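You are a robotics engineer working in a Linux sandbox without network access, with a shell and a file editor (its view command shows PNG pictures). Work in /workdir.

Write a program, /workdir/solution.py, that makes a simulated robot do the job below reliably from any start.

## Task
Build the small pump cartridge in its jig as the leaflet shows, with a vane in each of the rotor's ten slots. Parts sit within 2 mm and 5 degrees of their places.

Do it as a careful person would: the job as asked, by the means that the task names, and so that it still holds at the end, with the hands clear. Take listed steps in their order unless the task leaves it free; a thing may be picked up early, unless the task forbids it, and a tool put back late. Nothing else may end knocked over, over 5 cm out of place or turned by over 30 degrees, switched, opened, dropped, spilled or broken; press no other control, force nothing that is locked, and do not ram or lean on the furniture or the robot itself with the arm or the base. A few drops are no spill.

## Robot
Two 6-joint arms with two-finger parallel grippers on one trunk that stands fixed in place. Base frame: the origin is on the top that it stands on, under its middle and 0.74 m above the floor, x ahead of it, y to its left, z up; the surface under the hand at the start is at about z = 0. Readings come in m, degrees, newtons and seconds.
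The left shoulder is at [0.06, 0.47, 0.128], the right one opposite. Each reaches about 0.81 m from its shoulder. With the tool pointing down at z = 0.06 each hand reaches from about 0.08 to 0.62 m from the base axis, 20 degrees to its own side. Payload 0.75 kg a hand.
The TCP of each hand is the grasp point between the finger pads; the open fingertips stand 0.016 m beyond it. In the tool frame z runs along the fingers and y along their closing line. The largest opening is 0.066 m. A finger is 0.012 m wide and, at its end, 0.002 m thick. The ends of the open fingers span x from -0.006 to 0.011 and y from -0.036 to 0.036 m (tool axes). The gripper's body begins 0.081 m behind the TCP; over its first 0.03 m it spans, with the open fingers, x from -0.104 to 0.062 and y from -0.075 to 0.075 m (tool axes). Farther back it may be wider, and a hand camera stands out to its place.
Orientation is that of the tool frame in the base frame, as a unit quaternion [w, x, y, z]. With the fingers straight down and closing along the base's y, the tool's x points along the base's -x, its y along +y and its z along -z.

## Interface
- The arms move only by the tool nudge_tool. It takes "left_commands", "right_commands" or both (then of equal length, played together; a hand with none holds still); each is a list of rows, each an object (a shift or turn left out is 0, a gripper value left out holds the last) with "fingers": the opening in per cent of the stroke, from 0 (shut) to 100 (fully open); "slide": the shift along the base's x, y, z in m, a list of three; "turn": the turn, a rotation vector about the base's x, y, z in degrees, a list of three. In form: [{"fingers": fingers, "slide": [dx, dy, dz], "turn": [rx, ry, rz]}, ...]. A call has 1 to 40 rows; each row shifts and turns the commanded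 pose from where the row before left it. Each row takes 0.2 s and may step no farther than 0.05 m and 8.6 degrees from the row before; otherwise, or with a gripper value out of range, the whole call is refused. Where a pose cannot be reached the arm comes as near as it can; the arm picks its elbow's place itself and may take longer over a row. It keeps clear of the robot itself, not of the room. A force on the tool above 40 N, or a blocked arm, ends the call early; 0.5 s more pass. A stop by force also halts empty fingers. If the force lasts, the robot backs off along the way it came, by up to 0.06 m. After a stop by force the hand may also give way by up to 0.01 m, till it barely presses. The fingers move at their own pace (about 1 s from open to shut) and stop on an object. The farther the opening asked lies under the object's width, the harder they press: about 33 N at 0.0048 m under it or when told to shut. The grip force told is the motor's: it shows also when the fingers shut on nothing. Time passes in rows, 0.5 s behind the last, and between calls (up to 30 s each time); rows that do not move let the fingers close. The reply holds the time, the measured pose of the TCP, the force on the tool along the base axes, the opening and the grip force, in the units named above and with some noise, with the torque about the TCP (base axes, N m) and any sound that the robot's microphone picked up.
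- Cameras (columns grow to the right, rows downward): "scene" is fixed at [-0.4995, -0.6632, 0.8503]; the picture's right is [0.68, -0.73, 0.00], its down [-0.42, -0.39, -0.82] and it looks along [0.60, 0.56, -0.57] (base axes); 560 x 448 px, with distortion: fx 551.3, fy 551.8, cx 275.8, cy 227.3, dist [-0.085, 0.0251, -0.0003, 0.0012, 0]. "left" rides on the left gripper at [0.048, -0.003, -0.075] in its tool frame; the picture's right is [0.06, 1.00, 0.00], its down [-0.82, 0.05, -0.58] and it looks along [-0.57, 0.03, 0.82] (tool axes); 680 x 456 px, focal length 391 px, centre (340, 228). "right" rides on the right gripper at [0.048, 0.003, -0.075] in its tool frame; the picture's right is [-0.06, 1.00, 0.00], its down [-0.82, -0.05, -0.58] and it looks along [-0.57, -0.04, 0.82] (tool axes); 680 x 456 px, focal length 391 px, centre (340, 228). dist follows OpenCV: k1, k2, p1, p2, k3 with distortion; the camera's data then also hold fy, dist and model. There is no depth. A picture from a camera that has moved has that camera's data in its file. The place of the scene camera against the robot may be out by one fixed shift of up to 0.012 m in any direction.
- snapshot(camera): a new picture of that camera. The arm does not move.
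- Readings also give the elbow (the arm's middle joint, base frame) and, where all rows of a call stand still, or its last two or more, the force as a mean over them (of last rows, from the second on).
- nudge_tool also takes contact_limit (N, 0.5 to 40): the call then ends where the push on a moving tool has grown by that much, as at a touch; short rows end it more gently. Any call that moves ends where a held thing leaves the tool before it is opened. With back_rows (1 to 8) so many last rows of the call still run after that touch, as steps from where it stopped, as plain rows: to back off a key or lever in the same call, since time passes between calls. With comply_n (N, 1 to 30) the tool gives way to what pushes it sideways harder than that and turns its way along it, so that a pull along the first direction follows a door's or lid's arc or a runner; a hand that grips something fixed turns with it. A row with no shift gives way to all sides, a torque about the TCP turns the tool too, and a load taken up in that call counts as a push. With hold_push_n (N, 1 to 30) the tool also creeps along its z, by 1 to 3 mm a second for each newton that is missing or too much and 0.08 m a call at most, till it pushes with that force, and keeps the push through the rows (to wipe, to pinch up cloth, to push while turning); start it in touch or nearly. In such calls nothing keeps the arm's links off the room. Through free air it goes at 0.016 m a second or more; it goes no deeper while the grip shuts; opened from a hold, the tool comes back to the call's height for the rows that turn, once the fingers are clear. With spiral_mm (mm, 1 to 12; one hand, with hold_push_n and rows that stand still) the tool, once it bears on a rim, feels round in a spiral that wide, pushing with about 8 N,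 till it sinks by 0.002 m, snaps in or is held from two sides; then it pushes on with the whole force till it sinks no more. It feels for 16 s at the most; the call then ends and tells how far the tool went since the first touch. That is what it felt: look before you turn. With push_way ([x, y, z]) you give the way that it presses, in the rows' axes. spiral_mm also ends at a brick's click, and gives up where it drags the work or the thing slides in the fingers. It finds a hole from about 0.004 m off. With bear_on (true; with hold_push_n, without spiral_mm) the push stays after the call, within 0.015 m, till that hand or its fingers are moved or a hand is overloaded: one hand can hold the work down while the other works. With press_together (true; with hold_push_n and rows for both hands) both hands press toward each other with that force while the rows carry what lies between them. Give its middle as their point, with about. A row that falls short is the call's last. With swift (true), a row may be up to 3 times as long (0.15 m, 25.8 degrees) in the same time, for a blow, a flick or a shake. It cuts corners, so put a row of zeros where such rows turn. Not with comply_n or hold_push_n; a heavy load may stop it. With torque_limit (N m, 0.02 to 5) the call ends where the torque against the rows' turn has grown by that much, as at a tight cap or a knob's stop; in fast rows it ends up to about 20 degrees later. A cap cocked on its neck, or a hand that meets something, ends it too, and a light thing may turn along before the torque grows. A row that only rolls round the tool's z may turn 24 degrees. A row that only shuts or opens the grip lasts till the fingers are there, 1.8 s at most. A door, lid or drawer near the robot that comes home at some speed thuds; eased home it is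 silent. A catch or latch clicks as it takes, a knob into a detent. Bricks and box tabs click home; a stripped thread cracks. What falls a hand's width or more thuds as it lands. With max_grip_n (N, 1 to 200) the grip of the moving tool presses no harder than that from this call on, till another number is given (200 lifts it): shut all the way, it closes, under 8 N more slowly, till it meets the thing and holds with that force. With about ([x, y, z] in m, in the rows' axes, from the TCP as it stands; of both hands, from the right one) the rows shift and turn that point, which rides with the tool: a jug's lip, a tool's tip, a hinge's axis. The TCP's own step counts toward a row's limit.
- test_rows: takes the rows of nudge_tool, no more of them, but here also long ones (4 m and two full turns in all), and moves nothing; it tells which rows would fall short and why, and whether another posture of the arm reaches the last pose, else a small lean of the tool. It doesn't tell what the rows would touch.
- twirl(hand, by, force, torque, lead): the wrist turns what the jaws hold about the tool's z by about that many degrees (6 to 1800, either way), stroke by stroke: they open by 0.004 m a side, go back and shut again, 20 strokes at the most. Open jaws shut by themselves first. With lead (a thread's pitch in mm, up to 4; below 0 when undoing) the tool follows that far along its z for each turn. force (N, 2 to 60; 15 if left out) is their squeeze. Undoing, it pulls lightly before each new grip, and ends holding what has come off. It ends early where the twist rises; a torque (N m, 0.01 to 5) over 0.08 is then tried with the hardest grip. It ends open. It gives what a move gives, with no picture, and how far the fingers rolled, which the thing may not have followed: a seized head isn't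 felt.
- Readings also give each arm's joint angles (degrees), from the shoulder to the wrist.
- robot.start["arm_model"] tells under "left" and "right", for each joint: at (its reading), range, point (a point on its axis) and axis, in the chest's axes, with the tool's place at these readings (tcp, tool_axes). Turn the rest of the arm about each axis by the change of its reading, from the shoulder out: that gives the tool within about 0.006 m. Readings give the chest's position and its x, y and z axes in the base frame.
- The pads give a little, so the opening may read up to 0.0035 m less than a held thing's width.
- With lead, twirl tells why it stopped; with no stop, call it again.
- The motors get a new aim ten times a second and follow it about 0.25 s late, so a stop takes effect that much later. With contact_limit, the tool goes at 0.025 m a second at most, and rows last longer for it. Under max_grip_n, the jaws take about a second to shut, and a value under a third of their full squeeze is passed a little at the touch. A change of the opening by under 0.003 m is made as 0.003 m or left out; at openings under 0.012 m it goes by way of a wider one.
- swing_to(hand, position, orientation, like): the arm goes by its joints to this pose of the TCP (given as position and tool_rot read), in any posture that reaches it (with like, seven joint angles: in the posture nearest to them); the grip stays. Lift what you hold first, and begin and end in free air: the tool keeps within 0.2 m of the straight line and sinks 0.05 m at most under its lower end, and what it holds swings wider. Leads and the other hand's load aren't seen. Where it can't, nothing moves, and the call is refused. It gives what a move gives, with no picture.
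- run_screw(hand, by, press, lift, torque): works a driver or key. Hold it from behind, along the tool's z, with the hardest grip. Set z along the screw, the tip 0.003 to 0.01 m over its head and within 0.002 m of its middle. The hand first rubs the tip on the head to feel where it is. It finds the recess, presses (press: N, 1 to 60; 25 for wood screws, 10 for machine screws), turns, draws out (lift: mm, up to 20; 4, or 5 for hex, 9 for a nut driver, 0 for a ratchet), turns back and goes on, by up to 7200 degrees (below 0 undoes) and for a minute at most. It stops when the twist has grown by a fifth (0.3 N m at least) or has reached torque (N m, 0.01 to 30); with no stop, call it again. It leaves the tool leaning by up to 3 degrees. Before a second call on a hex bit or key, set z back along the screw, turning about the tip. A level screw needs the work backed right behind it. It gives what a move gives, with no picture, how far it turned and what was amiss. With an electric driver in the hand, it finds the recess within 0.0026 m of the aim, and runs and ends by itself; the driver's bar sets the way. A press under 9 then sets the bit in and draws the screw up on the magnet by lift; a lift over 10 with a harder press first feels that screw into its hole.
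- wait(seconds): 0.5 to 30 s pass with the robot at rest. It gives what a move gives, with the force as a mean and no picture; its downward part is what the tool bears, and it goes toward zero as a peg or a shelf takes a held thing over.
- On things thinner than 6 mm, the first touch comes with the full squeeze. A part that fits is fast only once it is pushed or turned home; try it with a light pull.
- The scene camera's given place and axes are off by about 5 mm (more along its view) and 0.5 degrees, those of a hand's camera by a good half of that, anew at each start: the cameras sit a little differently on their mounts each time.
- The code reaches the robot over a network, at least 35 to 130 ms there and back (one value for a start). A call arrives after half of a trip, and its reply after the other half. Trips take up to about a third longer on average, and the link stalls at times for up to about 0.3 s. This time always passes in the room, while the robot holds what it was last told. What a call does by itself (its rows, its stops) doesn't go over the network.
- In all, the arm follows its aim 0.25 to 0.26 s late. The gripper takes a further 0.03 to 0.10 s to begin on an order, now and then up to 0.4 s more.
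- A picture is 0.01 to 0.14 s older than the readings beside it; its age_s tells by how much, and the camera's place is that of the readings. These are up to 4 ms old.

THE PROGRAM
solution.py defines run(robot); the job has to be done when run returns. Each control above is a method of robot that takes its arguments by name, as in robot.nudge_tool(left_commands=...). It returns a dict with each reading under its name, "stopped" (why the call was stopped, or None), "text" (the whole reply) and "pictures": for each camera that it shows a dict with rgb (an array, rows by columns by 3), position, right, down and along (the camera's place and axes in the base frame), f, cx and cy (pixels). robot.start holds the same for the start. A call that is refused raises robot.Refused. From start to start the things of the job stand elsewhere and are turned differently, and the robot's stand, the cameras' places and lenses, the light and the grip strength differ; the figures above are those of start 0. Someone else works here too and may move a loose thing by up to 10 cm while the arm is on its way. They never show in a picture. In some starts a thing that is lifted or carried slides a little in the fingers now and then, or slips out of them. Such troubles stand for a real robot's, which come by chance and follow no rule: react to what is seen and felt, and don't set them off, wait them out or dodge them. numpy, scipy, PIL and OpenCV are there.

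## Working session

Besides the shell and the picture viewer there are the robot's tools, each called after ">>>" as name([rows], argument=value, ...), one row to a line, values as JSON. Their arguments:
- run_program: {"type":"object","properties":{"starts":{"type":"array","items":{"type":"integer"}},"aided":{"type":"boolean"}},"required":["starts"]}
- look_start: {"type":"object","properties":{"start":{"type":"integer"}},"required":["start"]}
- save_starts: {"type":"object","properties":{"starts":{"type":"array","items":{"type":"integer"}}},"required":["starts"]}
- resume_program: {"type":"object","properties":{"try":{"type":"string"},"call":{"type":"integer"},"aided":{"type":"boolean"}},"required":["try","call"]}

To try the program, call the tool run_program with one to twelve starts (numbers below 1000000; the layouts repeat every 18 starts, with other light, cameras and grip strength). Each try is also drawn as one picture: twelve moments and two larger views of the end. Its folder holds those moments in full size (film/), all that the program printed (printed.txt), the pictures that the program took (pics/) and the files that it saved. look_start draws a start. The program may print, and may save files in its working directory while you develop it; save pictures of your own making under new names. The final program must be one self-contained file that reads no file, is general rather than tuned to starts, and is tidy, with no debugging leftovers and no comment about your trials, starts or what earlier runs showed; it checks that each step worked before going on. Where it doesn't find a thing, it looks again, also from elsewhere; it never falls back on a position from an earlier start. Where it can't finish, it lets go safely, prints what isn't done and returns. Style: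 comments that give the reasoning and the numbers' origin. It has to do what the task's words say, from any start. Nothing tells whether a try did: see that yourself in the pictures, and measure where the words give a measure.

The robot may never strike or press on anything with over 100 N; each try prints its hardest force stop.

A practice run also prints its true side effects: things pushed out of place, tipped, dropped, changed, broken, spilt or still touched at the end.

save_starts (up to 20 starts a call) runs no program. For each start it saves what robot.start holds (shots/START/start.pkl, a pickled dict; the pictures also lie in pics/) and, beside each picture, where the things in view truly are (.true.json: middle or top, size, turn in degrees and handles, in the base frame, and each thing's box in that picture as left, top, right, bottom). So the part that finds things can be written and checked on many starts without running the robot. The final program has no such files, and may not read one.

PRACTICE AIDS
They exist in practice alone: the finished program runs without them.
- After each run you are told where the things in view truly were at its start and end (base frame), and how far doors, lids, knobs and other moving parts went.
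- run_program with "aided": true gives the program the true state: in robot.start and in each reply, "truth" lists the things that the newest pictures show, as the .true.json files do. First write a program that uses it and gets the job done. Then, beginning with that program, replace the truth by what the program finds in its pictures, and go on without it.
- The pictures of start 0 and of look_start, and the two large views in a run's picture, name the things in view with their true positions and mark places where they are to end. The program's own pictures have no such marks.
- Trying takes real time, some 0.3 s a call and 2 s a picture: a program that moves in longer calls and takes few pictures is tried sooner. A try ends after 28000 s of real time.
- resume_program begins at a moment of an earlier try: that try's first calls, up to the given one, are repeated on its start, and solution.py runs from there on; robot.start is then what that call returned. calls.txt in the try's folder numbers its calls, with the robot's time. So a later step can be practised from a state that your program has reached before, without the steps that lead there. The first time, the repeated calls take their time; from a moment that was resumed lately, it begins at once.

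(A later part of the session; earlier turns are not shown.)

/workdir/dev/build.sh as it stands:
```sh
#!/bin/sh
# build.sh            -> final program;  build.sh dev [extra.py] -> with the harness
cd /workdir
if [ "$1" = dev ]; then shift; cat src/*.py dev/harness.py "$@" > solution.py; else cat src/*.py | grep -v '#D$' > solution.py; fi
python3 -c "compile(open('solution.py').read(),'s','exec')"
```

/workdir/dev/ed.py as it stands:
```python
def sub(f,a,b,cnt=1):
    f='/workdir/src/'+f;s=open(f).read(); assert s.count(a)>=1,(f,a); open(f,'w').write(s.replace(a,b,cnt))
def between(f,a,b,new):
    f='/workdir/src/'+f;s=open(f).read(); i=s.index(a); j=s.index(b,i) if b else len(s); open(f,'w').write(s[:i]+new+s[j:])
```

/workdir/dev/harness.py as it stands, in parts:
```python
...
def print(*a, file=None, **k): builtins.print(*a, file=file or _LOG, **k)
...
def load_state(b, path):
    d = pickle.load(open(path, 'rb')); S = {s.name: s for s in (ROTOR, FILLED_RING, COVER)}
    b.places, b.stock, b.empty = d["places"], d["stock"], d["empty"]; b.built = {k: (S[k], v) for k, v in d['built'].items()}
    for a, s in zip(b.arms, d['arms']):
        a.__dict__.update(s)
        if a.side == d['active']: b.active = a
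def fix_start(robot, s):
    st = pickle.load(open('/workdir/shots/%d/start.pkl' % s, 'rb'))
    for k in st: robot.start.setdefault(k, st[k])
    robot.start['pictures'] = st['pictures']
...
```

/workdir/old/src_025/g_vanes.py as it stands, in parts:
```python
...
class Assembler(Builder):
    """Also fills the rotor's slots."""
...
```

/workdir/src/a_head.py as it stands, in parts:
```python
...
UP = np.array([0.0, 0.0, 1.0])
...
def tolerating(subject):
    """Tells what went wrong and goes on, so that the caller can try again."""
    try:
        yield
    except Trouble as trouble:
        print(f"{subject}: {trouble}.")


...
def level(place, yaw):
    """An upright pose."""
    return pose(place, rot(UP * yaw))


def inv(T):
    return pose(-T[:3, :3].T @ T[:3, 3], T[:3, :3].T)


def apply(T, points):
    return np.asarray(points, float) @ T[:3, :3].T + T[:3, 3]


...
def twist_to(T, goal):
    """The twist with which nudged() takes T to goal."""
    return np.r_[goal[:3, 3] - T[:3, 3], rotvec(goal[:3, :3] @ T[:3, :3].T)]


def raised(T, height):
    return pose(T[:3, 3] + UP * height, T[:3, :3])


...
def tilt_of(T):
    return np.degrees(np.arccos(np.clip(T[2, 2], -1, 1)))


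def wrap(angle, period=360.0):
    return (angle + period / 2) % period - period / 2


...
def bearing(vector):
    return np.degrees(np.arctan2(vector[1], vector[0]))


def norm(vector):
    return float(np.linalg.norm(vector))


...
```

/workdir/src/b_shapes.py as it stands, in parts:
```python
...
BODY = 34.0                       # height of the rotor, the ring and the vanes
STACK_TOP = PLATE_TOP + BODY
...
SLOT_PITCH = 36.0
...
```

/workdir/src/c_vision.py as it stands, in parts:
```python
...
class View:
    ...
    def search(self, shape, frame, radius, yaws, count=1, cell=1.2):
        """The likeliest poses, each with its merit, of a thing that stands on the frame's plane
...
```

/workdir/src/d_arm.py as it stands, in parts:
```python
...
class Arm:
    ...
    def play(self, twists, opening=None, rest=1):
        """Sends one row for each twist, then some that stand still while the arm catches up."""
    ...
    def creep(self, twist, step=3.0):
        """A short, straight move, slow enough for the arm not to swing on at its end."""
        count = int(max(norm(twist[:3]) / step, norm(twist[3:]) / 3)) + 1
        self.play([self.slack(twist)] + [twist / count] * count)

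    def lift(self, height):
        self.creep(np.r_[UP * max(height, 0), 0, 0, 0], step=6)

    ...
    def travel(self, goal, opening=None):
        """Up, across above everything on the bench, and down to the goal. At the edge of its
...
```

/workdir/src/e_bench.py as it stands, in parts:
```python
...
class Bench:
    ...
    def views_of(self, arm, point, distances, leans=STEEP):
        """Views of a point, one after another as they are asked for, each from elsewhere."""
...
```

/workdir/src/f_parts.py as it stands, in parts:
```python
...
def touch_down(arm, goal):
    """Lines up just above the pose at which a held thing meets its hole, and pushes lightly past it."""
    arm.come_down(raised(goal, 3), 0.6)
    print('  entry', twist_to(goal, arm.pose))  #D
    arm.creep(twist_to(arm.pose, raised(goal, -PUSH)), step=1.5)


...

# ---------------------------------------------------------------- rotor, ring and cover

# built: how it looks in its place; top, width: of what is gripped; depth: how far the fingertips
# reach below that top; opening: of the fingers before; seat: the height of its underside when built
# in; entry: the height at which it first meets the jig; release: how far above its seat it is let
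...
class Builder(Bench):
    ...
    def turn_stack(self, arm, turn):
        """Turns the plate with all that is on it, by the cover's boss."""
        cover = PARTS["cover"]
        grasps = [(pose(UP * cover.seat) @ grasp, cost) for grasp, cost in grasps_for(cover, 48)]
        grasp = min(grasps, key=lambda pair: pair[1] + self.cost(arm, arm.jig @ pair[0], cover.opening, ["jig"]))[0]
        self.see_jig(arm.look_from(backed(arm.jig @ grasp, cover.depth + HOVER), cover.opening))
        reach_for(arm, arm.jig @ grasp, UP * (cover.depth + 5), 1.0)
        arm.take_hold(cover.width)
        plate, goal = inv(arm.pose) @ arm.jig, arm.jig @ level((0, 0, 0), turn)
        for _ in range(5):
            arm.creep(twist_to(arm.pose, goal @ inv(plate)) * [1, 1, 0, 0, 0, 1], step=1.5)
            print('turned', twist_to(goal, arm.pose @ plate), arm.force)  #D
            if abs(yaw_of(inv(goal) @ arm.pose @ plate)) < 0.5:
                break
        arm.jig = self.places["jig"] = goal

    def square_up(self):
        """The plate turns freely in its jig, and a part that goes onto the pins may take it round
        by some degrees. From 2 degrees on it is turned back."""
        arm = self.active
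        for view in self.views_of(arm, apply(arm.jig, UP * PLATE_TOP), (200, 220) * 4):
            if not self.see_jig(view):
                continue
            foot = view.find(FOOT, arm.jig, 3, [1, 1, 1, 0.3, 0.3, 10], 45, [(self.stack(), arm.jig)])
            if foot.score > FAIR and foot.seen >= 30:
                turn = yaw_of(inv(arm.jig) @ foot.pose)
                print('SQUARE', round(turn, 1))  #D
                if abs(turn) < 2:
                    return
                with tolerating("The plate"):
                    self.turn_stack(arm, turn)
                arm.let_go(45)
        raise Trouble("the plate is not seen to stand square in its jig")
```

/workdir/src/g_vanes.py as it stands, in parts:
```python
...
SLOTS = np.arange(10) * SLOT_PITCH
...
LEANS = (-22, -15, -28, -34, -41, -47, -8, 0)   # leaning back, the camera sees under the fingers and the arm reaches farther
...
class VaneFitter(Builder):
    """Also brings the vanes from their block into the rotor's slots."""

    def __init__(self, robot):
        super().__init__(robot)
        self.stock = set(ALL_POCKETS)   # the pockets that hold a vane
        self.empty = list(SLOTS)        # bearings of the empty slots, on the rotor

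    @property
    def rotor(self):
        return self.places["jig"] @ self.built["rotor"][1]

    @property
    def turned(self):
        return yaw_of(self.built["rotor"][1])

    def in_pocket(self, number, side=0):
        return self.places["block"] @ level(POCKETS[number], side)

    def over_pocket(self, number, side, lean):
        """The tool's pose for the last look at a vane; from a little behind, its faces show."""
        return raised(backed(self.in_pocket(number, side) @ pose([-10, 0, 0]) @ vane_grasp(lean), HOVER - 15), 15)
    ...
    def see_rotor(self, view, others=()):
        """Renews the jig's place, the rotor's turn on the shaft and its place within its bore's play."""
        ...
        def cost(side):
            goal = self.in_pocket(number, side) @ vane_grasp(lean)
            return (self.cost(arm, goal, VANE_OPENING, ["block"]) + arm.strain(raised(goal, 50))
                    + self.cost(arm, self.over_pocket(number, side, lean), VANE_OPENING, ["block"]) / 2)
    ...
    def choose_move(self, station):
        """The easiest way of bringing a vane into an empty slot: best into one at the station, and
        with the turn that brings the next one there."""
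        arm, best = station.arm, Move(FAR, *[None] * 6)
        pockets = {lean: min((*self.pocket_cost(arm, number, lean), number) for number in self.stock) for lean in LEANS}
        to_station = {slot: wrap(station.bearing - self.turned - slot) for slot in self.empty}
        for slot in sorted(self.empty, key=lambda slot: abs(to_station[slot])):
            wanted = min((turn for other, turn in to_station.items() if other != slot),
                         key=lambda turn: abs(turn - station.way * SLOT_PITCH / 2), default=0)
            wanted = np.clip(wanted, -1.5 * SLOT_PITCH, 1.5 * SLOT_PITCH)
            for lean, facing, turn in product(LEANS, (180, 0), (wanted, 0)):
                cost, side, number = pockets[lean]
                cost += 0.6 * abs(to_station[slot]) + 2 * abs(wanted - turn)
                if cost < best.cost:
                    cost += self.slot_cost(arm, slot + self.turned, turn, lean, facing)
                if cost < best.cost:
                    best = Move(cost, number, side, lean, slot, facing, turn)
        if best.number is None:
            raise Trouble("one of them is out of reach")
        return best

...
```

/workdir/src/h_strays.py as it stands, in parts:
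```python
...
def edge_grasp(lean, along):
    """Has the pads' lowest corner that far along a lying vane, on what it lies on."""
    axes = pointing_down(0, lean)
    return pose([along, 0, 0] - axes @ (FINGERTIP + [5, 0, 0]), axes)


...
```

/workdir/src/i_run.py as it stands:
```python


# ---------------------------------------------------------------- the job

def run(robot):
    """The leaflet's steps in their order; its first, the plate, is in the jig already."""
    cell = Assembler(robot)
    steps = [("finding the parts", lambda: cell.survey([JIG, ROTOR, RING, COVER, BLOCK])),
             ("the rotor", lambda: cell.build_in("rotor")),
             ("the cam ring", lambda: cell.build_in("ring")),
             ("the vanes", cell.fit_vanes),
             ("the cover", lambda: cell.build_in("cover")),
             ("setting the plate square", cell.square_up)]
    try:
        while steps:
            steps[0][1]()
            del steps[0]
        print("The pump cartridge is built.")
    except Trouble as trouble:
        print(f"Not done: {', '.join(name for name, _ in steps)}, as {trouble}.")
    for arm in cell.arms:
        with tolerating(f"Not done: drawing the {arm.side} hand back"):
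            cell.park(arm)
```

View /workdir/pics/m1.png

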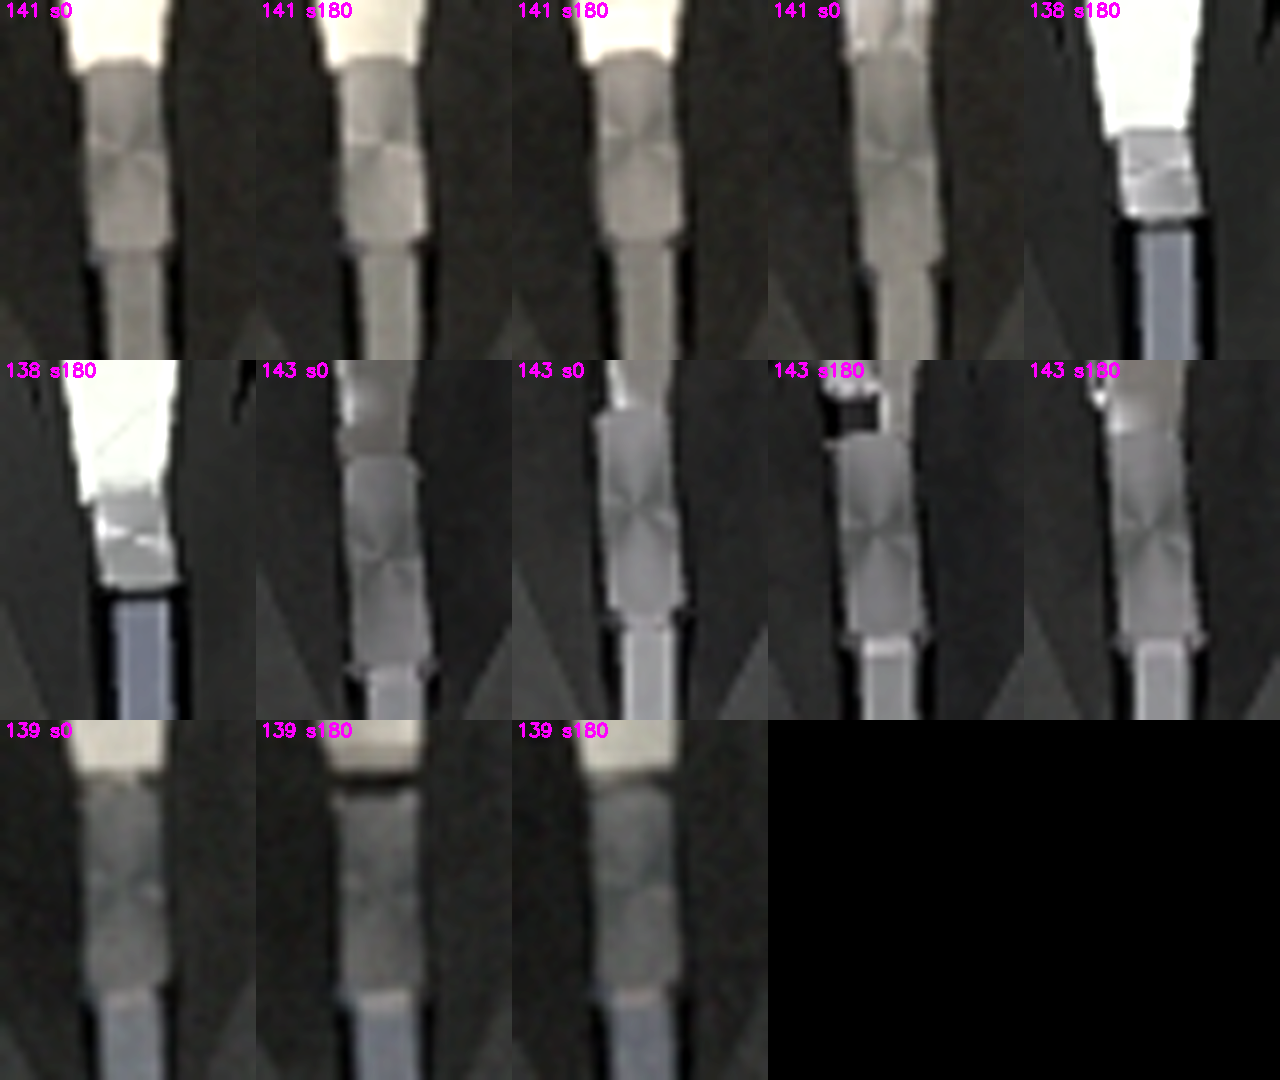

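```bash
cd /workdir && for s in 132 133 135 138 140 141 143; do grep -m2 'find rotor' runs/042_start$s/log.txt | tail -1; grep 'fit rotor' runs/042_start$s/log.txt | tail -1;  grep 'find jig\|fit jig' runs/042_start$s/log.txt | tail -1; done; python3 - <<'E'
import glob,cv2,numpy as np
def L(n): return cv2.rotate(cv2.imread('runs/002_start0/pics/%03d_left.png'%n),cv2.ROTATE_180)
a=L(12);b=L(8);c=L(19);d=L(14)
def R(x): return cv2.resize(x,(640,640),interpolation=cv2.INTER_CUBIC)
cv2.imwrite('pics/m1.png',np.vstack([np.hstack([R(a[160:330,295:465]),R(b[150:340,230:420])]),np.hstack([R(c[180:380,220:420]),R(d[0:170,320:490])])]))
E
```

```text
 v16 find rotor (295.3 163.0 3.0 y1.1 t1.2) sc 0.75 n276
 v70 fit rotor (271.8 47.3 33.7 y-55.4 t0.3) sc 0.77 n252
 v78 fit jig (273.3 48.8 2.2 y-0.9 t0.2) sc 0.71 n374
 v9 find rotor (133.1 230.9 0.3 y-18.8 t1.0) sc 0.71 n286
 v72 fit rotor (270.6 148.9 34.8 y-63.6 t1.1) sc 0.56 n249
 v80 fit jig (256.8 148.3 0.6 y1.1 t0.1) sc 0.73 n381
 v16 find rotor (395.6 178.7 0.4 y4.7 t1.9) sc 0.64 n275
 v78 fit rotor (266.5 152.3 33.8 y-41.7 t0.3) sc 0.66 n249
 v86 fit jig (265.1 150.6 0.6 y0.1 t0.3) sc 0.70 n378
 v16 find rotor (254.9 270.2 4.0 y11.0 t0.9) sc 0.75 n277
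 v72 fit rotor (263.9 148.0 34.1 y-62.8 t0.8) sc 0.62 n249
 v80 fit jig (259.5 147.8 3.9 y-1.1 t0.2) sc 0.67 n390
 v10 find rotor (350.3 164.4 1.1 y-17.0 t1.0) sc 0.74 n281
 v66 fit rotor (225.2 96.3 31.8 y-56.8 t0.4) sc 0.58 n249
 v74 fit jig (223.0 100.1 1.0 y-0.4 t0.2) sc 0.74 n372
 v16 find rotor (128.3 46.0 0.2 y-17.5 t1.0) sc 0.62 n285
 v70 fit rotor (277.9 44.4 34.8 y-55.6 t0.9) sc 0.75 n252
 v78 fit jig (270.9 48.1 0.9 y-2.9 t0.2) sc 0.74 n376
 v16 find rotor (199.7 285.1 0.8 y-12.7 t2.9) sc 0.66 n282
 v70 fit rotor (275.3 45.9 34.0 y17.8 t0.4) sc 0.78 n253
 v78 fit jig (270.0 47.1 1.4 y-2.0 t0.4) sc 0.59 n370
```

View /workdir/pics/m1.png

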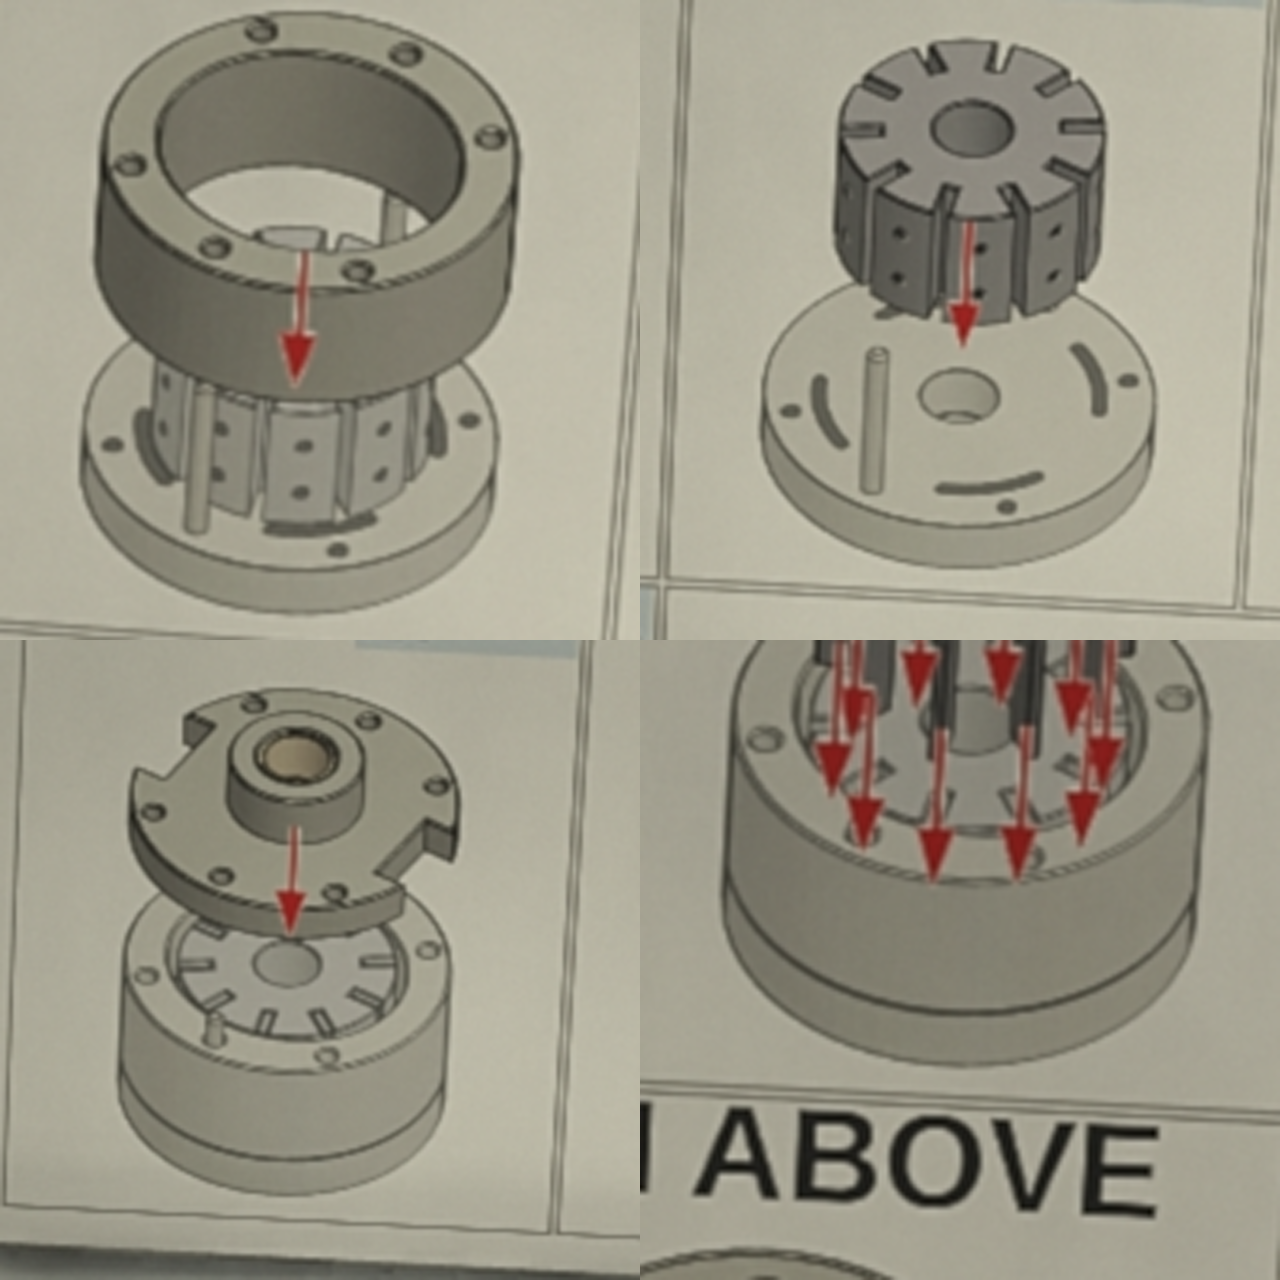

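View /workdir/start0/pics/000_scene.png

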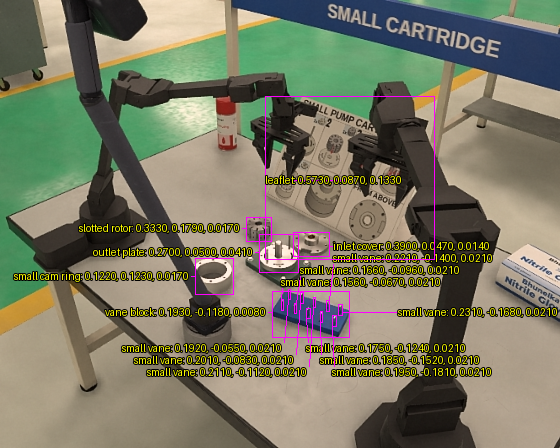

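```bash
cd /workdir && sed -n 160,184p runs/042_start141/log.txt | cut -c1-200; cat > dev/t27.py <<'E'
import re,glob,sys,numpy as np
def w(a,p=36): return (a+p/2)%p-p/2
rows=[]
for d in sorted(sum((glob.glob('/workdir/runs/%03d_start*'%int(r)) for r in sys.argv[1:]),[])):
    L=open(d+'/log.txt').read().split('\n');cur=None;jig=0;out=[];rot=None;best=0;vn=None
    for l in L:
        m=re.match(r' v(\d+) (fit|find) (jig|rotor) \(\S+ \S+ \S+ y(\S+) t\S+\) sc (\S+)',l)
        if m:
            if m[3]=='jig': jig=float(m[4])
            else:
                if m[1]!=vn: best=0;vn=m[1]
                if float(m[5])>best: best=float(m[5]);rot=float(m[4])-jig
        if l.startswith('VANE'): cur=dict(turn=float(re.search(r'turn=(?:np.float64\()?(-?[\d.]+)',l)[1]))
        if cur is not None:
            if l.startswith('  entry'): cur['before']=rot
            if l.startswith('   slot') and 'before' in cur:
                out.append((cur['turn'],w(rot-cur['before']-cur['turn'])));cur=None
    print(d[-12:],' '.join('%d:%.1f'%o for o in out),'final %.1f'%w(rot-18));rows+=out
r=np.array(rows)
for name,m in (('zero',abs(r[:,0])<1),('small',(abs(r[:,0])>=1)&(abs(r[:,0])<25)),('big',abs(r[:,0])>=25)):
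    e=r[m,1]*np.where(r[m,0]<0,-1,1)
    if m.any(): print(name,m.sum(),'mean %.2f sd %.2f'%(e.mean(),e.std()),np.round(np.percentile(abs(e),[50,90,99]),1))
E
python3 dev/t27.py 41 42
```

```text
VANE Move(cost=np.float64(19.637891142505676), number=7, side=0, lean=-22, slot=np.float64(288.0), facing=180, turn=np.float64(36.218596964114454)) 270
 v39 find block (357.6 -134.6 1.6 y18.5 t0.4) sc 0.85 n116
 v39 fit vane (375.4 -128.7 5.4 y18.0 t0.3) sc 0.62 n94
 v39 fit vane (376.7 -128.3 5.6 y18.7 t4.3) sc 0.21 n81
 v39 fit vane (375.7 -128.8 5.4 y16.2 t4.0) sc 0.23 n81
at grasp [-0.08 -0.17 -0.9  -0.3   0.11 -0.03]
 v40 fit vane (276.9 14.9 80.9 y89.1 t0.7) sc 0.63 n81
held 0 [-0.   -0.14 -0.   -0.31 -0.   -0.13]
 v40 fit jig (277.5 41.6 1.1 y-1.1 t1.2) sc 0.59 n256
 v40 fit rotor (277.3 41.6 33.6 y-19.1 t0.4) sc 0.63 n178
 v40 find rotor (277.3 41.6 33.6 y-19.1 t0.5) sc 0.63 n178
  entry [-0.11 -0.2  -0.94 -0.21  0.16  0.23]
  sink 12.7 11.4 (276.9 12.7 102.7) [1.7 4.9 3.3]
  sink 8.5 5.7 (276.8 12.4 98.5) [0.7 1.5 3.7]
  sink 5.0 1.5 (277.0 12.5 95.0) [0.7 1.6 2.9]
  sink 1.6 -2.0 (277.0 12.6 91.6) [0.5 1.5 4.2]
  sink -0.3 -3.6 (276.9 12.5 89.7) [1.8 1.3 3.4]
turned [-2.36  2.16 -1.47  2.11  0.84 -0.53] [-7.9 -9.3 -0.1]
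  sink -4.5 -4.5 (293.2 18.3 88.5) [-7.9 -9.3 -0.1]
turned [-1.76 -0.07 -1.66  2.33  0.9   0.26] [ -7.4 -13.4   0.4]
 v41 fit jig (278.3 42.7 1.8 y-0.9 t0.8) sc 0.59 n262
 v41 fit rotor (278.5 42.6 34.5 y15.4 t0.2) sc 0.65 n175
 v41 find rotor (278.8 42.2 34.8 y15.4 t0.4) sc 0.66 n175
   slot 288.0 104 74
VANE Move(cost=np.float64(17.988846037306146), number=4, side=180, lean=-22, slot=np.float64(252.0), facing=180, turn=np.float64(37.77118335911672)) 268
041_start120 25:1.6 34:3.7 32:1.3 35:-0.2 35:1.8 33:1.7 34:0.0 36:1.4 34:1.1 0:0.4 final -8.8
041_start121 35:-1.7 37:0.3 36:2.0 33:-0.3 36:-1.0 37:-2.1 38:-1.6 37:-1.1 36:-3.0 0:0.8 final -2.4
041_start122 36:-3.1 39:-0.3 35:-0.9 36:-3.4 39:-1.8 38:-0.9 37:-0.3 35:-0.7 37:-1.0 0:1.4 final -2.9
041_start123 35:-2.2 38:-1.5 37:-2.4 38:-0.2 36:-1.1 37:-2.0 38:-0.3 36:-1.8 38:-1.3 0:0.6 final -1.5
041_start124 36:-0.5 37:0.4 35:0.0 37:2.1 33:-1.4 37:-2.8 38:0.2 35:-2.5 38:0.4 0:0.3 final 0.6
041_start125 -34:1.4 -37:1.6 -37:0.3 -36:0.9 -37:0.0 -36:0.7 -36:0.7 -36:1.3 -37:-0.3 0:0.3 final 1.2
041_start126 36:-3.0 38:-1.2 37:-1.6 38:-0.5 36:-1.9 38:-1.5 38:-1.5 37:-2.8 38:-2.3 0:-0.1 final -0.6
041_start127 36:-2.2 37:0.4 35:-0.9 36:0.0 36:4.0 32:0.8 34:-1.6 38:-0.3 36:-1.0 0:0.5 final -0.8
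041_start128 -33:0.2 -36:0.4 -36:1.1 -36:-0.1 -35:2.2 -39:1.4 -37:-2.1 -34:1.2 -38:-0.5 0:0.1 final 0.6
041_start129 -35:2.6 -39:-0.1 -36:0.1 -37:0.5 -37:0.5 -37:0.9 -36:-0.3 -35:0.3 -35:1.3 0:0.2 final 2.5
041_start130 -38:3.9 -40:0.2 -36:2.7 -40:1.6 -38:1.0 -37:0.5 -37:1.3 -38:3.4 -39:1.8 0:-0.4 final 1.8
041_start131 16:-0.8 37:-0.7 37:-0.2 35:-1.8 38:1.4 34:-2.9 39:-0.9 38:-0.8 36:-2.4 0:0.1 final 14.9
042_start132 35:-0.4 36:-0.3 36:-0.2 36:0.1 36:-0.4 35:-3.0 39:-1.6 36:-1.1 36:-2.7 0:1.0 final -1.1
042_start133 26:-4.4 41:-0.2 35:-2.7 37:-3.8 38:-2.1 37:-3.1 38:0.1 33:-2.2 38:1.0 0:-1.4 final -9.8
042_start134 35:-0.7 36:-1.6 36:-2.0 37:2.1 33:0.7 34:-1.2 37:2.9 33:0.5 35:-0.4 0:-0.1 final 0.2
042_start135 15:0.4 35:-0.7 37:3.0 32:1.4 32:0.1 35:0.6 35:-2.7 38:1.2 34:-3.7 0:1.0 final 12.6
042_start136 36:2.9 32:-1.0 36:-0.7 36:-2.4 38:0.4 35:-0.1 35:0.6 35:-1.4 37:-1.1 0:-1.0 final -0.6
042_start137 32:0.3 35:-3.5 40:-2.4 37:-1.3 37:-4.6 40:-1.8 38:-2.6 38:-3.2 -25:1.4 0:-0.5 final 3.2
042_start138 25:-2.5 38:0.6 34:0.7 35:0.0 37:-3.0 38:-1.9 37:0.8 36:4.0 31:0.4 0:0.6 final -8.6
042_start139 36:1.1 34:-2.8 38:-0.5 35:-0.6 36:-0.3 37:-1.8 38:-1.3 36:0.4 34:-0.3 0:0.4 final -2.5
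042_start140 35:-0.6 36:0.6 34:0.2 35:-0.2 36:1.4 34:-2.6 38:-0.5 35:-1.6 37:-1.1 0:-0.1 final -2.9
042_start141 36:-1.9 37:-0.3 35:-1.2 38:-0.8 37:0.5 36:-1.0 36:-0.7 37:0.0 36:-1.1 0:0.4 final -0.5
042_start142 36:-0.3 36:0.2 36:0.5 35:-0.0 36:3.4 33:-0.2 35:-0.2 35:-0.3 35:1.9 0:-0.1 final 1.8
042_start143 -35:1.8 -38:0.6 -36:1.2 -37:0.1 -36:2.9 -39:0.1 -36:1.1 -37:0.5 -37:-0.3 0:0.0 final 1.0
zero 24 mean 0.18 sd 0.61 [0.4 1.  1.4]
small 2 mean -0.18 sd 0.61 [0.6 0.7 0.8]
big 214 mean -0.73 sd 1.52 [1.1 2.9 4. ]
```

```bash
cd /workdir && cp -r src old/src_042 && cat dev/ed.py && cat dev/x11.py | head -30; grep -n 'STATE' runs/042_start13[358]/log.txt runs/042_start137/log.txt; head -3 runs/042_start133/calls.txt; ls shots | tr '\n' ' '
```

```text
def sub(f,a,b,cnt=1):
    f='/workdir/src/'+f;s=open(f).read(); assert s.count(a)>=1,(f,a); open(f,'w').write(s.replace(a,b,cnt))
def between(f,a,b,new):
    f='/workdir/src/'+f;s=open(f).read(); i=s.index(a); j=s.index(b,i) if b else len(s); open(f,'w').write(s[:i]+new+s[j:])
def radii(arm):
    q=arm.angles;c=arm.chain;T=np.eye(4);pts=[]
    for point, axis, change in zip(c.points, c.axes, q - c.home):
        pts.append(apply(T, point));turn = rot(axis * change);T = T @ pose(point - turn @ point, turn)
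    T=T@c.tool;u=polar(1,-q[0])
    return [round((p-c.shoulder)@u) for p in (pts[2],pts[4],T[:3,3],apply(T,RINGC))]
RINGC=np.zeros(3)
def run(robot):
    global RINGC
    fix_start(robot,100)
    b=Assembler(robot);arm=b.arms[0];b.active=arm;arm.play([])
    RINGC=apply(inv(arm.pose),[60,143,55])
    print(P(arm.pose),arm.angles,radii(arm),RINGC)
    arm.go(at_height(arm.pose,170))
    R=arm.pose[:3,:3]
    def at(r,turn,z,tilt): 
        A=rot([0,0,turn])@R@rot([0,tilt,0]);return pose(arm.chain.shoulder*[1,1,0]+polar(r,-55,z)+A[:,2]*[195,195,0],A)
    for turn,tilt,z in((90,0,190),(90,0,120),(45,0,170),(-45,0,170),(90,-25,150),(90,-45,150),(90,-45,250),(-90,-25,150)):
      try: arm.go(at(380,turn,z+30,tilt))
      except Trouble as e: print('x',e);continue
      for r in range(400,600,12):
        try:
            arm.go(at(r,turn,z,tilt));q=arm.angles.copy();rr=radii(arm)
            arm.go(at(r-50,turn,z+10,tilt),speed=20);last=(q,rr)
        except Halt as e:
            print(turn,tilt,z,'ok',*last,'HALT',q,rr,arm.angles,arm.force)
            for _ in range(4):
                try: arm.go(pose(arm.pose[:3,3]-polar(30,-55)-UP*10,arm.pose[:3,:3]),speed=15);break
                except Halt: print('again')
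            break
runs/042_start133/log.txt:81:STATE ringed time 181.2
runs/042_start133/log.txt:520:STATE vaned time 860.1
runs/042_start133/log.txt:544:STATE covered time 930.8
runs/042_start135/log.txt:79:STATE ringed time 233.0
runs/042_start135/log.txt:504:STATE vaned time 999.3
runs/042_start135/log.txt:569:STATE covered time 1068.0
runs/042_start138/log.txt:78:STATE ringed time 219.0
runs/042_start138/log.txt:431:STATE vaned time 818.6
runs/042_start138/log.txt:454:STATE covered time 892.8
runs/042_start137/log.txt:78:STATE ringed time 222.8
runs/042_start137/log.txt:532:STATE vaned time 970.9
runs/042_start137/log.txt:609:STATE covered time 1045.2
1 0.9 s nudge_tool
2 5.1 s nudge_tool
3 5.9 s nudge_tool
0 1 10 100 102 11 110 12 13 14 15 16 17 2 3 4 40 5 6 7 8 9 95 
```

```bash
cd /workdir/dev && cat > e.py <<'E'
from ed import *
sub('f_parts.py','''

# ---------------------------------------------------------------- rotor, ring and cover
''','''

def swivel(arm, frame, turn):
    """Turns the hand about a frame's upright axis. Friction holds it back, so that takes several goes."""
    goal = frame @ level((0, 0, 0), turn) @ inv(frame) @ arm.pose
    for _ in range(5):
        arm.creep(twist_to(arm.pose, goal) * [1, 1, 0, 0, 0, 1], step=1.5)
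        print('turned', twist_to(goal, arm.pose), arm.force)  #D
        if abs(twist_to(arm.pose, goal)[5]) < 0.5:
            break


# ---------------------------------------------------------------- rotor, ring and cover
''')
between('f_parts.py','        plate, goal = inv(arm.pose) @ arm.jig','\n    def square_up','''        swivel(arm, arm.jig, turn)
        arm.jig = self.places["jig"] = arm.jig @ level((0, 0, 0), turn)
''')
sub('g_vanes.py','''    def in_pocket(self''','''    @property
    def turn_due(self):
        """The least turn after which the rotor stands as the leaflet draws it: a slot on the cam's long axis."""
        return wrap(90 - self.turned, SLOT_PITCH)

    def in_pocket(self''')
sub('g_vanes.py','SLOT_PITCH / 2), default=0)','SLOT_PITCH / 2), default=self.turn_due)')
sub('g_vanes.py','with the turn that brings the next one there."""','with the turn that brings the next one there or, at last, the rotor to its place."""')
open('/workdir/src/g_vanes.py','a').write('''
    def set_rotor(self):
        """The rotor turns freely on its shaft. From 2 degrees off its place it is turned there by the
        friction of both fingertips, set on its top between the slots."""
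        arm, opening = self.active, 50.0
        for view in self.views_of(arm, apply(arm.jig, UP * STACK_TOP), (150, 170) * 3):
            if not self.see_rotor(view):
                continue
            print('ROTOR', round(self.turn_due, 1))  #D
            if abs(self.turn_due) < 2:
                return
            goal = min((self.rotor @ level(UP * BODY, yaw) @ edge_grasp(lean, 3) for yaw, lean in product(SLOTS, LEANS)),
                       key=lambda T: self.cost(arm, T, opening, ["jig"]) + 20 * abs(T[0, 2]) + 20 * abs(T[1, 2]))
            with tolerating("The rotor"):
                arm.travel(raised(goal, 25), opening)
                touch_down(arm, goal)
                print('touched', twist_to(goal, arm.pose), arm.force, tilt_of(goal))  #D
                swivel(arm, self.rotor, self.turn_due)
            arm.lift(30)
        print("Not done: turning the rotor to the leaflet's angle.")
''')
sub('i_run.py','''             ("the cover",''','''             ("turning the rotor to its place", cell.set_rotor),
             ("the cover",''')
E
python3 e.py; cat > x13.py <<'E'
S=STARTNO
def vanes(robot,b):
    T=robot.snapshot(camera=b.active.side).get('truth',[])
    pl=[t for t in T if 'plate' in t['name'] or 'ring' in t['name']]
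    for t in T:
        if 'rotor' in t['name'] or 'plate' in t['name'] or 'ring' in t['name']: print('TRUTH',t['name'],t['centre'],t['yaw'],t['tilt'])
    c=np.array([t for t in T if 'rotor' in t['name']][0]['centre'])
    print('TRUTH vanes',[(round(bearing(np.array(t['centre'])-c),1),round(1000*norm((np.array(t['centre'])-c)[:2]),1),t['tilt'],t['centre'][2]) for t in T if t['name']=='small vane'])
def run(robot):
    try:
        fix_start(robot,S)
        b=Assembler(robot);load_state(b,'/workdir/runs/042_start%d/vaned.pkl'%S);b.active.play([])
        vanes(robot,b)
        b.set_rotor();vanes(robot,b)
        for off in (8,-5,12,3.5,-3):
            Assembler.turn_due=property(lambda self,off=off:wrap(90+off-self.turned,SLOT_PITCH))
            print('ROTOR goal',off)
            b.set_rotor();vanes(robot,b)
    except Exception: print(traceback.format_exc())
E
cd ..; for s in 133 135 138 137; do t=$(grep 'STATE vaned' runs/042_start$s/log.txt | awk '{print $4}'); awk -v t=$t '$2+0>=t-0.05{print;exit}' runs/042_start$s/calls.txt; done; sed 's/STARTNO/133/' dev/x13.py > /tmp/x.py; sh dev/build.sh dev /tmp/x.py
```

```text
513 860.1 s nudge_tool
577 999.3 s nudge_tool
484 818.6 s nudge_tool
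586 970.9 s nudge_tool
```

>>> save_starts(starts=[133,135,137,138])

```text
shots/133: start.pkl, pics/000_scene.true.json, pics/000_right.true.json, pics/000_left.true.json
shots/135: start.pkl, pics/000_scene.true.json, pics/000_right.true.json, pics/000_left.true.json
shots/137: start.pkl, pics/000_scene.true.json, pics/000_right.true.json, pics/000_left.true.json
shots/138: start.pkl, pics/000_scene.true.json, pics/000_right.true.json, pics/000_left.true.json
```

>>> resume_program(try="042_start133", call=513, aided=true)

```text
start 133: the program ran to its end; ended at 1446 s after 361 calls; force stops 0; side effects: none; picture: runs/044_start133/film.png
truly, at the start (base frame, m): slotted rotor middle [0.146, 0.233, 0.017], turned 161.0 degrees; small cam ring middle [0.365, 0.338, 0.017], turned 65.0 degrees; inlet cover middle [0.388, 0.067, 0.014], turned 162.0 degrees; small vane middle [0.135, 0.075, 0.021], turned -25.0 degrees; small vane middle [0.122, 0.047, 0.021], turned -25.0 degrees; small vane middle [0.11, 0.02, 0.021], turned -25.0 degrees; small vane middle [0.097, -0.007, 0.021], turned -25.0 degrees; small vane middle [0.144, 0.004, 0.021], turned -25.0 degrees; small vane middle [0.132, -0.023, 0.021], turned -25.0 degrees; outlet plate middle [0.27, 0.15, 0.041], turned -90.0 degrees; vane block middle [0.14, 0.039, 0.008], turned -115.0 degrees; leaflet middle [0.56, 0.144, 0.133], turned -90.0 degrees
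truly, at the end (base frame, m): slotted rotor middle [0.27, 0.15, 0.049], turned 127.0 degrees; small cam ring middle [0.27, 0.15, 0.049], turned 90.0 degrees; inlet cover middle [0.388, 0.067, 0.014], turned 162.0 degrees; small vane middle [0.286, 0.129, 0.049], turned -53.0 degrees; small vane middle [0.295, 0.159, 0.049], turned 19.0 degrees; small vane middle [0.245, 0.158, 0.049], turned 164.0 degrees; small vane middle [0.269, 0.178, 0.049], turned 91.0 degrees; small vane middle [0.296, 0.143, 0.049], turned -17.0 degrees; small vane middle [0.245, 0.141, 0.049], turned -161.0 degrees; small vane middle [0.253, 0.172, 0.049], turned 127.0 degrees; small vane middle [0.286, 0.173, 0.049], turned 55.0 degrees; outlet plate middle [0.27, 0.15, 0.041], turned -90.0 degrees; vane block middle [0.14, 0.038, 0.008], turned -115.0 degrees; leaflet middle [0.56, 0.144, 0.133], turned -90.0 degrees
```

```bash
cd /workdir && grep -v '^ v' runs/044_start133/log.txt | grep -v 'TRUTH small cam\|TRUTH outlet'| cut -c1-330 | head -120
```

```text
TRUTH slotted rotor [0.27, 0.15, 0.049] 116.0 0
TRUTH vanes [(np.float64(-62.4), 25.9, 0, 0.049), (np.float64(8.7), 26.3, 0, 0.049), (np.float64(151.6), 27.3, 0, 0.049), (np.float64(79.5), 27.5, 0, 0.049), (np.float64(-136.5), 26.2, 0, 0.049), (np.float64(-100.9), 26.5, 0, 0.049), (np.float64(-26.6), 26.8, 0, 0.049), (np.float64(-173.4), 26.2, 0, 0.049), (np.float64(115.6), 2
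ROTOR 9.1
  entry [-0.16 -0.55  1.11 -0.02  0.4  -0.16]
touched [ 1.54  1.23 -0.68  0.49 -0.5   0.17] [1.1 1.  8.4] 145.0332265445266
turned [ 2.11 -0.43  0.13  0.09  0.24 -0.24] [ -4.9 -12.    2.8]
ROTOR 8.5
  entry [ 0.26  0.42  3.    0.01  0.04 -0.08]
touched [ 1.2   2.18 -0.38  1.2  -0.11 -0.36] [ 2.1  5.2 11.1] 145.07054079706094
turned [ 1.51 -0.75  0.13 -0.04  0.33 -0.12] [ -5.7 -12.5   2.9]
ROTOR 8.1
  entry [-1.34  0.66  0.77  0.14 -0.36  0.2 ]
touched [ 0.11  1.44 -0.11  0.82 -0.25  0.24] [2.3 7.6 9.3] 144.9405432278261
turned [ 1.04 -1.08  0.32 -0.39  0.56 -0.34] [-2.4 -7.2  0.5]
ROTOR 7.3
  entry [ 0.44  0.09  0.99  0.02 -0.03 -0.12]
touched [ 0.87  2.36  0.31  0.94 -0.12 -0.22] [1.3 2.9 9.7] 145.62017147576827
turned [ 0.42 -1.28  0.12 -0.09  0.03  0.06] [ -5.2 -11.7   2.4]
ROTOR 6.7
  entry [0.15 0.27 1.66 0.33 0.18 0.07]
touched [ 0.86  1.55 -0.13  0.66 -0.46 -0.13] [0.  0.  7.9] 145.47290348550638
turned [ 1.67 -0.28  0.22  0.02  0.06  0.11] [ -6.  -11.1   1.8]
ROTOR 6.0
  entry [ 0.55  0.04  0.78  0.05 -0.08 -0.  ]
touched [ 1.57  2.01 -0.21  0.89 -0.35 -0.33] [2.2 4.7 9.8] 145.11497676581777
turned [ 0.77 -0.64  0.12  0.07  0.12  0.12] [ -5.1 -12.    2.7]
Not done: turning the rotor to the leaflet's angle.
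TRUTH slotted rotor [0.27, 0.15, 0.049] 120.0 0
TRUTH vanes [(np.float64(-59.4), 25.6, 0, 0.049), (np.float64(13.0), 26.7, 0, 0.049), (np.float64(156.3), 27.3, 0, 0.049), (np.float64(83.9), 28.2, 0, 0.049), (np.float64(-132.0), 26.9, 0, 0.049), (np.float64(-23.7), 27.3, 0, 0.049), (np.float64(-169.1), 26.5, 0, 0.049), (np.float64(120.3), 27.8, 0, 0.049), (np.float64(48.0), 26
ROTOR goal 8
ROTOR 13.3
  entry [-0.48  0.25  0.28  0.12  0.35 -0.57]
touched [ 0.64  2.02 -0.51  0.87 -0.39 -0.21] [1.  3.7 9. ] 144.92425321509444
turned [ 1.49 -1.62  0.12 -0.03  0.6  -0.13] [-5.1 -9.8  1.9]
ROTOR 11.1
  entry [ 0.11  0.23  4.33  0.33 -0.08  0.02]
touched [ 0.44  1.6  -0.06  0.92 -0.17 -0.01] [0.8 1.5 9.8] 145.19121022715498
turned [ 3.34 -0.99  0.21  0.32  0.27 -0.42] [ -6.  -12.6   5.1]
ROTOR 11.0
  entry [ 0.83  1.36  5.49  0.13 -0.55  0.28]
touched [ 1.3   2.5  -0.39  1.33 -0.29 -0.07] [ 2.5  5.1 12.8] 145.07076907559463
turned [ 1.72 -1.53  0.01  0.24  0.21  0.03] [ -5.4 -10.8   6. ]
ROTOR 9.5
  entry [ 0.07  0.43  0.18  0.04 -0.17  0.35]
touched [ 0.52  1.39 -0.31  1.08 -0.5   0.31] [-2.  -3.9  4.8] 138.51917062732565
turned [ 1.44 -1.3   0.07 -0.01  0.   -0.5 ] [-4.6 -9.7  2.4]
ROTOR 9.2
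  entry [ 0.61  0.01 -0.15  0.26  0.06  0.09]
touched [ 0.81  0.7  -0.34  0.54 -0.48 -0.07] [0.8 0.6 7.3] 145.3958566664297
turned [ 1.23 -0.74 -0.   -0.51  0.36 -0.34] [ -4.8 -12.4   1.4]
ROTOR 9.0
  entry [ 0.54  0.18  0.69  0.08  0.44 -0.37]
touched [ 1.08  2.35  0.11  1.18 -0.23  0.43] [ 3.9  5.5 12.5] 145.3731908735734
turned [ 0.38  0.54  0.   -0.32  0.19 -0.5 ] [ -5.2 -10.2   3.3]
Not done: turning the rotor to the leaflet's angle.
TRUTH slotted rotor [0.27, 0.15, 0.049] 126.0 0
TRUTH vanes [(np.float64(17.1), 27.2, 0, 0.049), (np.float64(160.2), 26.6, 0, 0.049), (np.float64(90.0), 28.0, 0, 0.049), (np.float64(-127.3), 26.4, 0, 0.049), (np.float64(-17.1), 27.2, 0, 0.049), (np.float64(-162.9), 27.2, 0, 0.049), (np.float64(124.8), 28.0, 0, 0.049), (np.float64(52.3), 27.8, 0, 0.049)]
ROTOR goal -5
ROTOR -4.7
  entry [-0.06 -0.02  1.72 -0.12  0.45 -0.46]
touched [ 1.69  2.74 -0.06  1.18 -0.37  0.3 ] [ 3.   7.9 11. ] 145.2765542242015
turned [-0.11  0.03 -0.11  0.14 -0.36  0.16] [1.6 5.4 1.7]
ROTOR -5.1
  entry [-0.03  0.    2.44  0.01  0.04  0.14]
touched [ 0.3   1.67  0.14  0.6  -0.23  0.2 ] [-1.2 -2.8  8.2] 138.40510523022013
turned [-0.11  1.11 -0.28  0.03 -0.2  -0.05] [ 5.2 12.   1.4]
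ROTOR -4.4
  entry [-0.51 -0.11  2.82  0.03 -0.09  0.1 ]
touched [ 0.42  1.67 -0.27  0.88 -0.15  0.33] [1.1 2.5 7.6] 145.07098944671012
turned [-0.41 -0.27 -0.01 -0.21 -0.14  0.22] [ 5.9 13.4  2.9]
ROTOR -4.8
  entry [ 0.29 -0.52  0.16  0.13  0.11 -0.17]
touched [-0.09  1.07  0.07  0.8  -0.13  0.09] [2.2 1.1 9.2] 145.32388033250842
turned [-0.49  0.98  0.09  0.05  0.01 -0.08] [ 5.7 11.4  4.6]
ROTOR -4.7
  entry [ 0.2   0.29  1.11 -0.06 -0.12 -0.09]
touched [ 0.85  2.56 -0.17  1.1  -0.19 -0.37] [ 1.6  2.2 10. ] 145.05763886800057
turned [-0.49  0.36 -0.    0.36 -0.1   0.37] [ 5.6 12.9  4.3]
ROTOR -4.6
  entry [-0.2  -0.06  3.55 -0.17  0.24 -0.02]
touched [ 1.34  1.6   0.27  0.94 -0.04 -0.45] [2.7 4.  9.9] 145.30557667449355
turned [-0.02 -0.41 -0.01  0.15 -0.15 -0.58] [ 4.8 10.3  5.1]
turned [-0.11 -0.21 -0.01  0.22 -0.12  0.11] [ -4.  -10.8   3.8]
Not done: turning the rotor to the leaflet's angle.
TRUTH slotted rotor [0.27, 0.15, 0.049] 125.0 0
TRUTH vanes [(np.float64(-54.5), 25.8, 0, 0.049), (np.float64(17.1), 27.2, 0, 0.049), (np.float64(160.2), 26.6, 0, 0.049), (np.float64(88.0), 28.0, 0, 0.049), (np.float64(-127.3), 26.4, 0, 0.049), (np.float64(-19.1), 27.5, 0, 0.049), (np.float64(-162.9), 27.2, 0, 0.049), (np.float64(124.8), 28.0, 0, 0.049), (np.float64(52.3), 27
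ROTOR goal 12
ROTOR 12.8
  entry [ 0.59  0.06  0.73 -0.26  0.12 -0.42]
touched [ 1.32  1.83  0.14  0.69 -0.25 -0.03] [1.6 3.5 9.6] 145.20788611618815
turned [ 0.88 -1.22 -0.2   0.04  0.51 -0.2 ] [ -5.4 -11.3   1.3]
ROTOR 11.8
  entry [-0.4   0.21  0.38  0.09  0.01  0.12]
touched [ 0.74  1.78  0.18  0.96 -0.43 -0.05] [-0.2  1.9  7.8] 138.5540234936454
turned [ 2.36 -0.32 -0.04 -0.03  0.56 -0.57] [ -4.9 -10.9   2.8]
turned [ 2.44  0.01  0.06 -0.14  0.37  0.33] [2.3 0.9 5.3]
ROTOR 10.4
  entry [0.18 0.08 2.95 0.13 0.04 0.3 ]
touched [ 0.52  2.14 -0.25  0.64 -0.31  0.33] [-1.3 -2.9  8. ] 138.18021070317872
turned [ 2.65  0.03 -0.23  0.15  0.49 -0.82] [ -5.5 -11.9   3.1]
turned [ 2.44  0.05 -0.13 -0.06  0.24 -0.04] [-2.8 -6.7  3.4]
ROTOR 9.0
  entry [-0.55 -0.43  1.72 -0.21  0.29 -0.08]
touched [ 0.71  2.41  0.12  1.09 -0.16 -0.36] [0.2 0.1 7.9] 138.36287999958427
turned [ 0.34  1.51 -0.22  0.23  0.3   0.04] [-6.  -9.1  1.4]
ROTOR 8.6
  entry [-0.52  0.15 -0.58  0.02  0.1  -0.1 ]
touched [ 0.43  2.01 -0.58  1.02  0.07 -0.39] [1.  1.6 7.5] 137.97590954781163
turned [-0.24  0.75 -0.13 -0.02  0.34  0.12] [-5.7 -9.1  2.8]
ROTOR 8.8
  entry [-0.72 -0.25 -0.21  0.1   0.25  0.  ]
touched [ 0.6   0.33 -0.11  0.51  0.06 -0.16] [-1.7 -6.3  7.4] 138.6692785242467
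turned [ 0.52  0.69  0.08  0.29  0.08 -0.02] [ -5.8 -10.9   3. ]
Not done: turning the rotor to the leaflet's angle.
TRUTH slotted rotor [0.27, 0.15, 0.049] 130.0 0
TRUTH vanes [(np.float64(-49.6), 26.2, 0, 0.049), (np.float64(21.8), 26.9, 0, 0.049), (np.float64(164.9), 26.9, 0, 0.049), (np.float64(94.1), 28.1, 0, 0.049), (np.float64(-121.3), 26.9, 0, 0.049), (np.float64(-85.6), 26.1, 0, 0.049), (np.float64(-13.0), 26.7, 0, 0.049), (np.float64(-158.2), 26.9, 0, 0.049), (np.float64(129.3), 2
ROTOR goal 3.5
ROTOR -0.7
TRUTH slotted rotor [0.27, 0.15, 0.049] 130.0 0
TRUTH vanes [(np.float64(-49.6), 26.2, 0, 0.049), (np.float64(21.8), 26.9, 0, 0.049), (np.float64(164.9), 26.9, 0, 0.049), (np.float64(94.1), 28.1, 0, 0.049), (np.float64(-121.3), 26.9, 0, 0.049), (np.float64(-85.6), 26.1, 0, 0.049), (np.float64(-13.0), 26.7, 0, 0.049), (np.float64(-158.2), 26.9, 0, 0.049), (np.float64(129.3), 2
```

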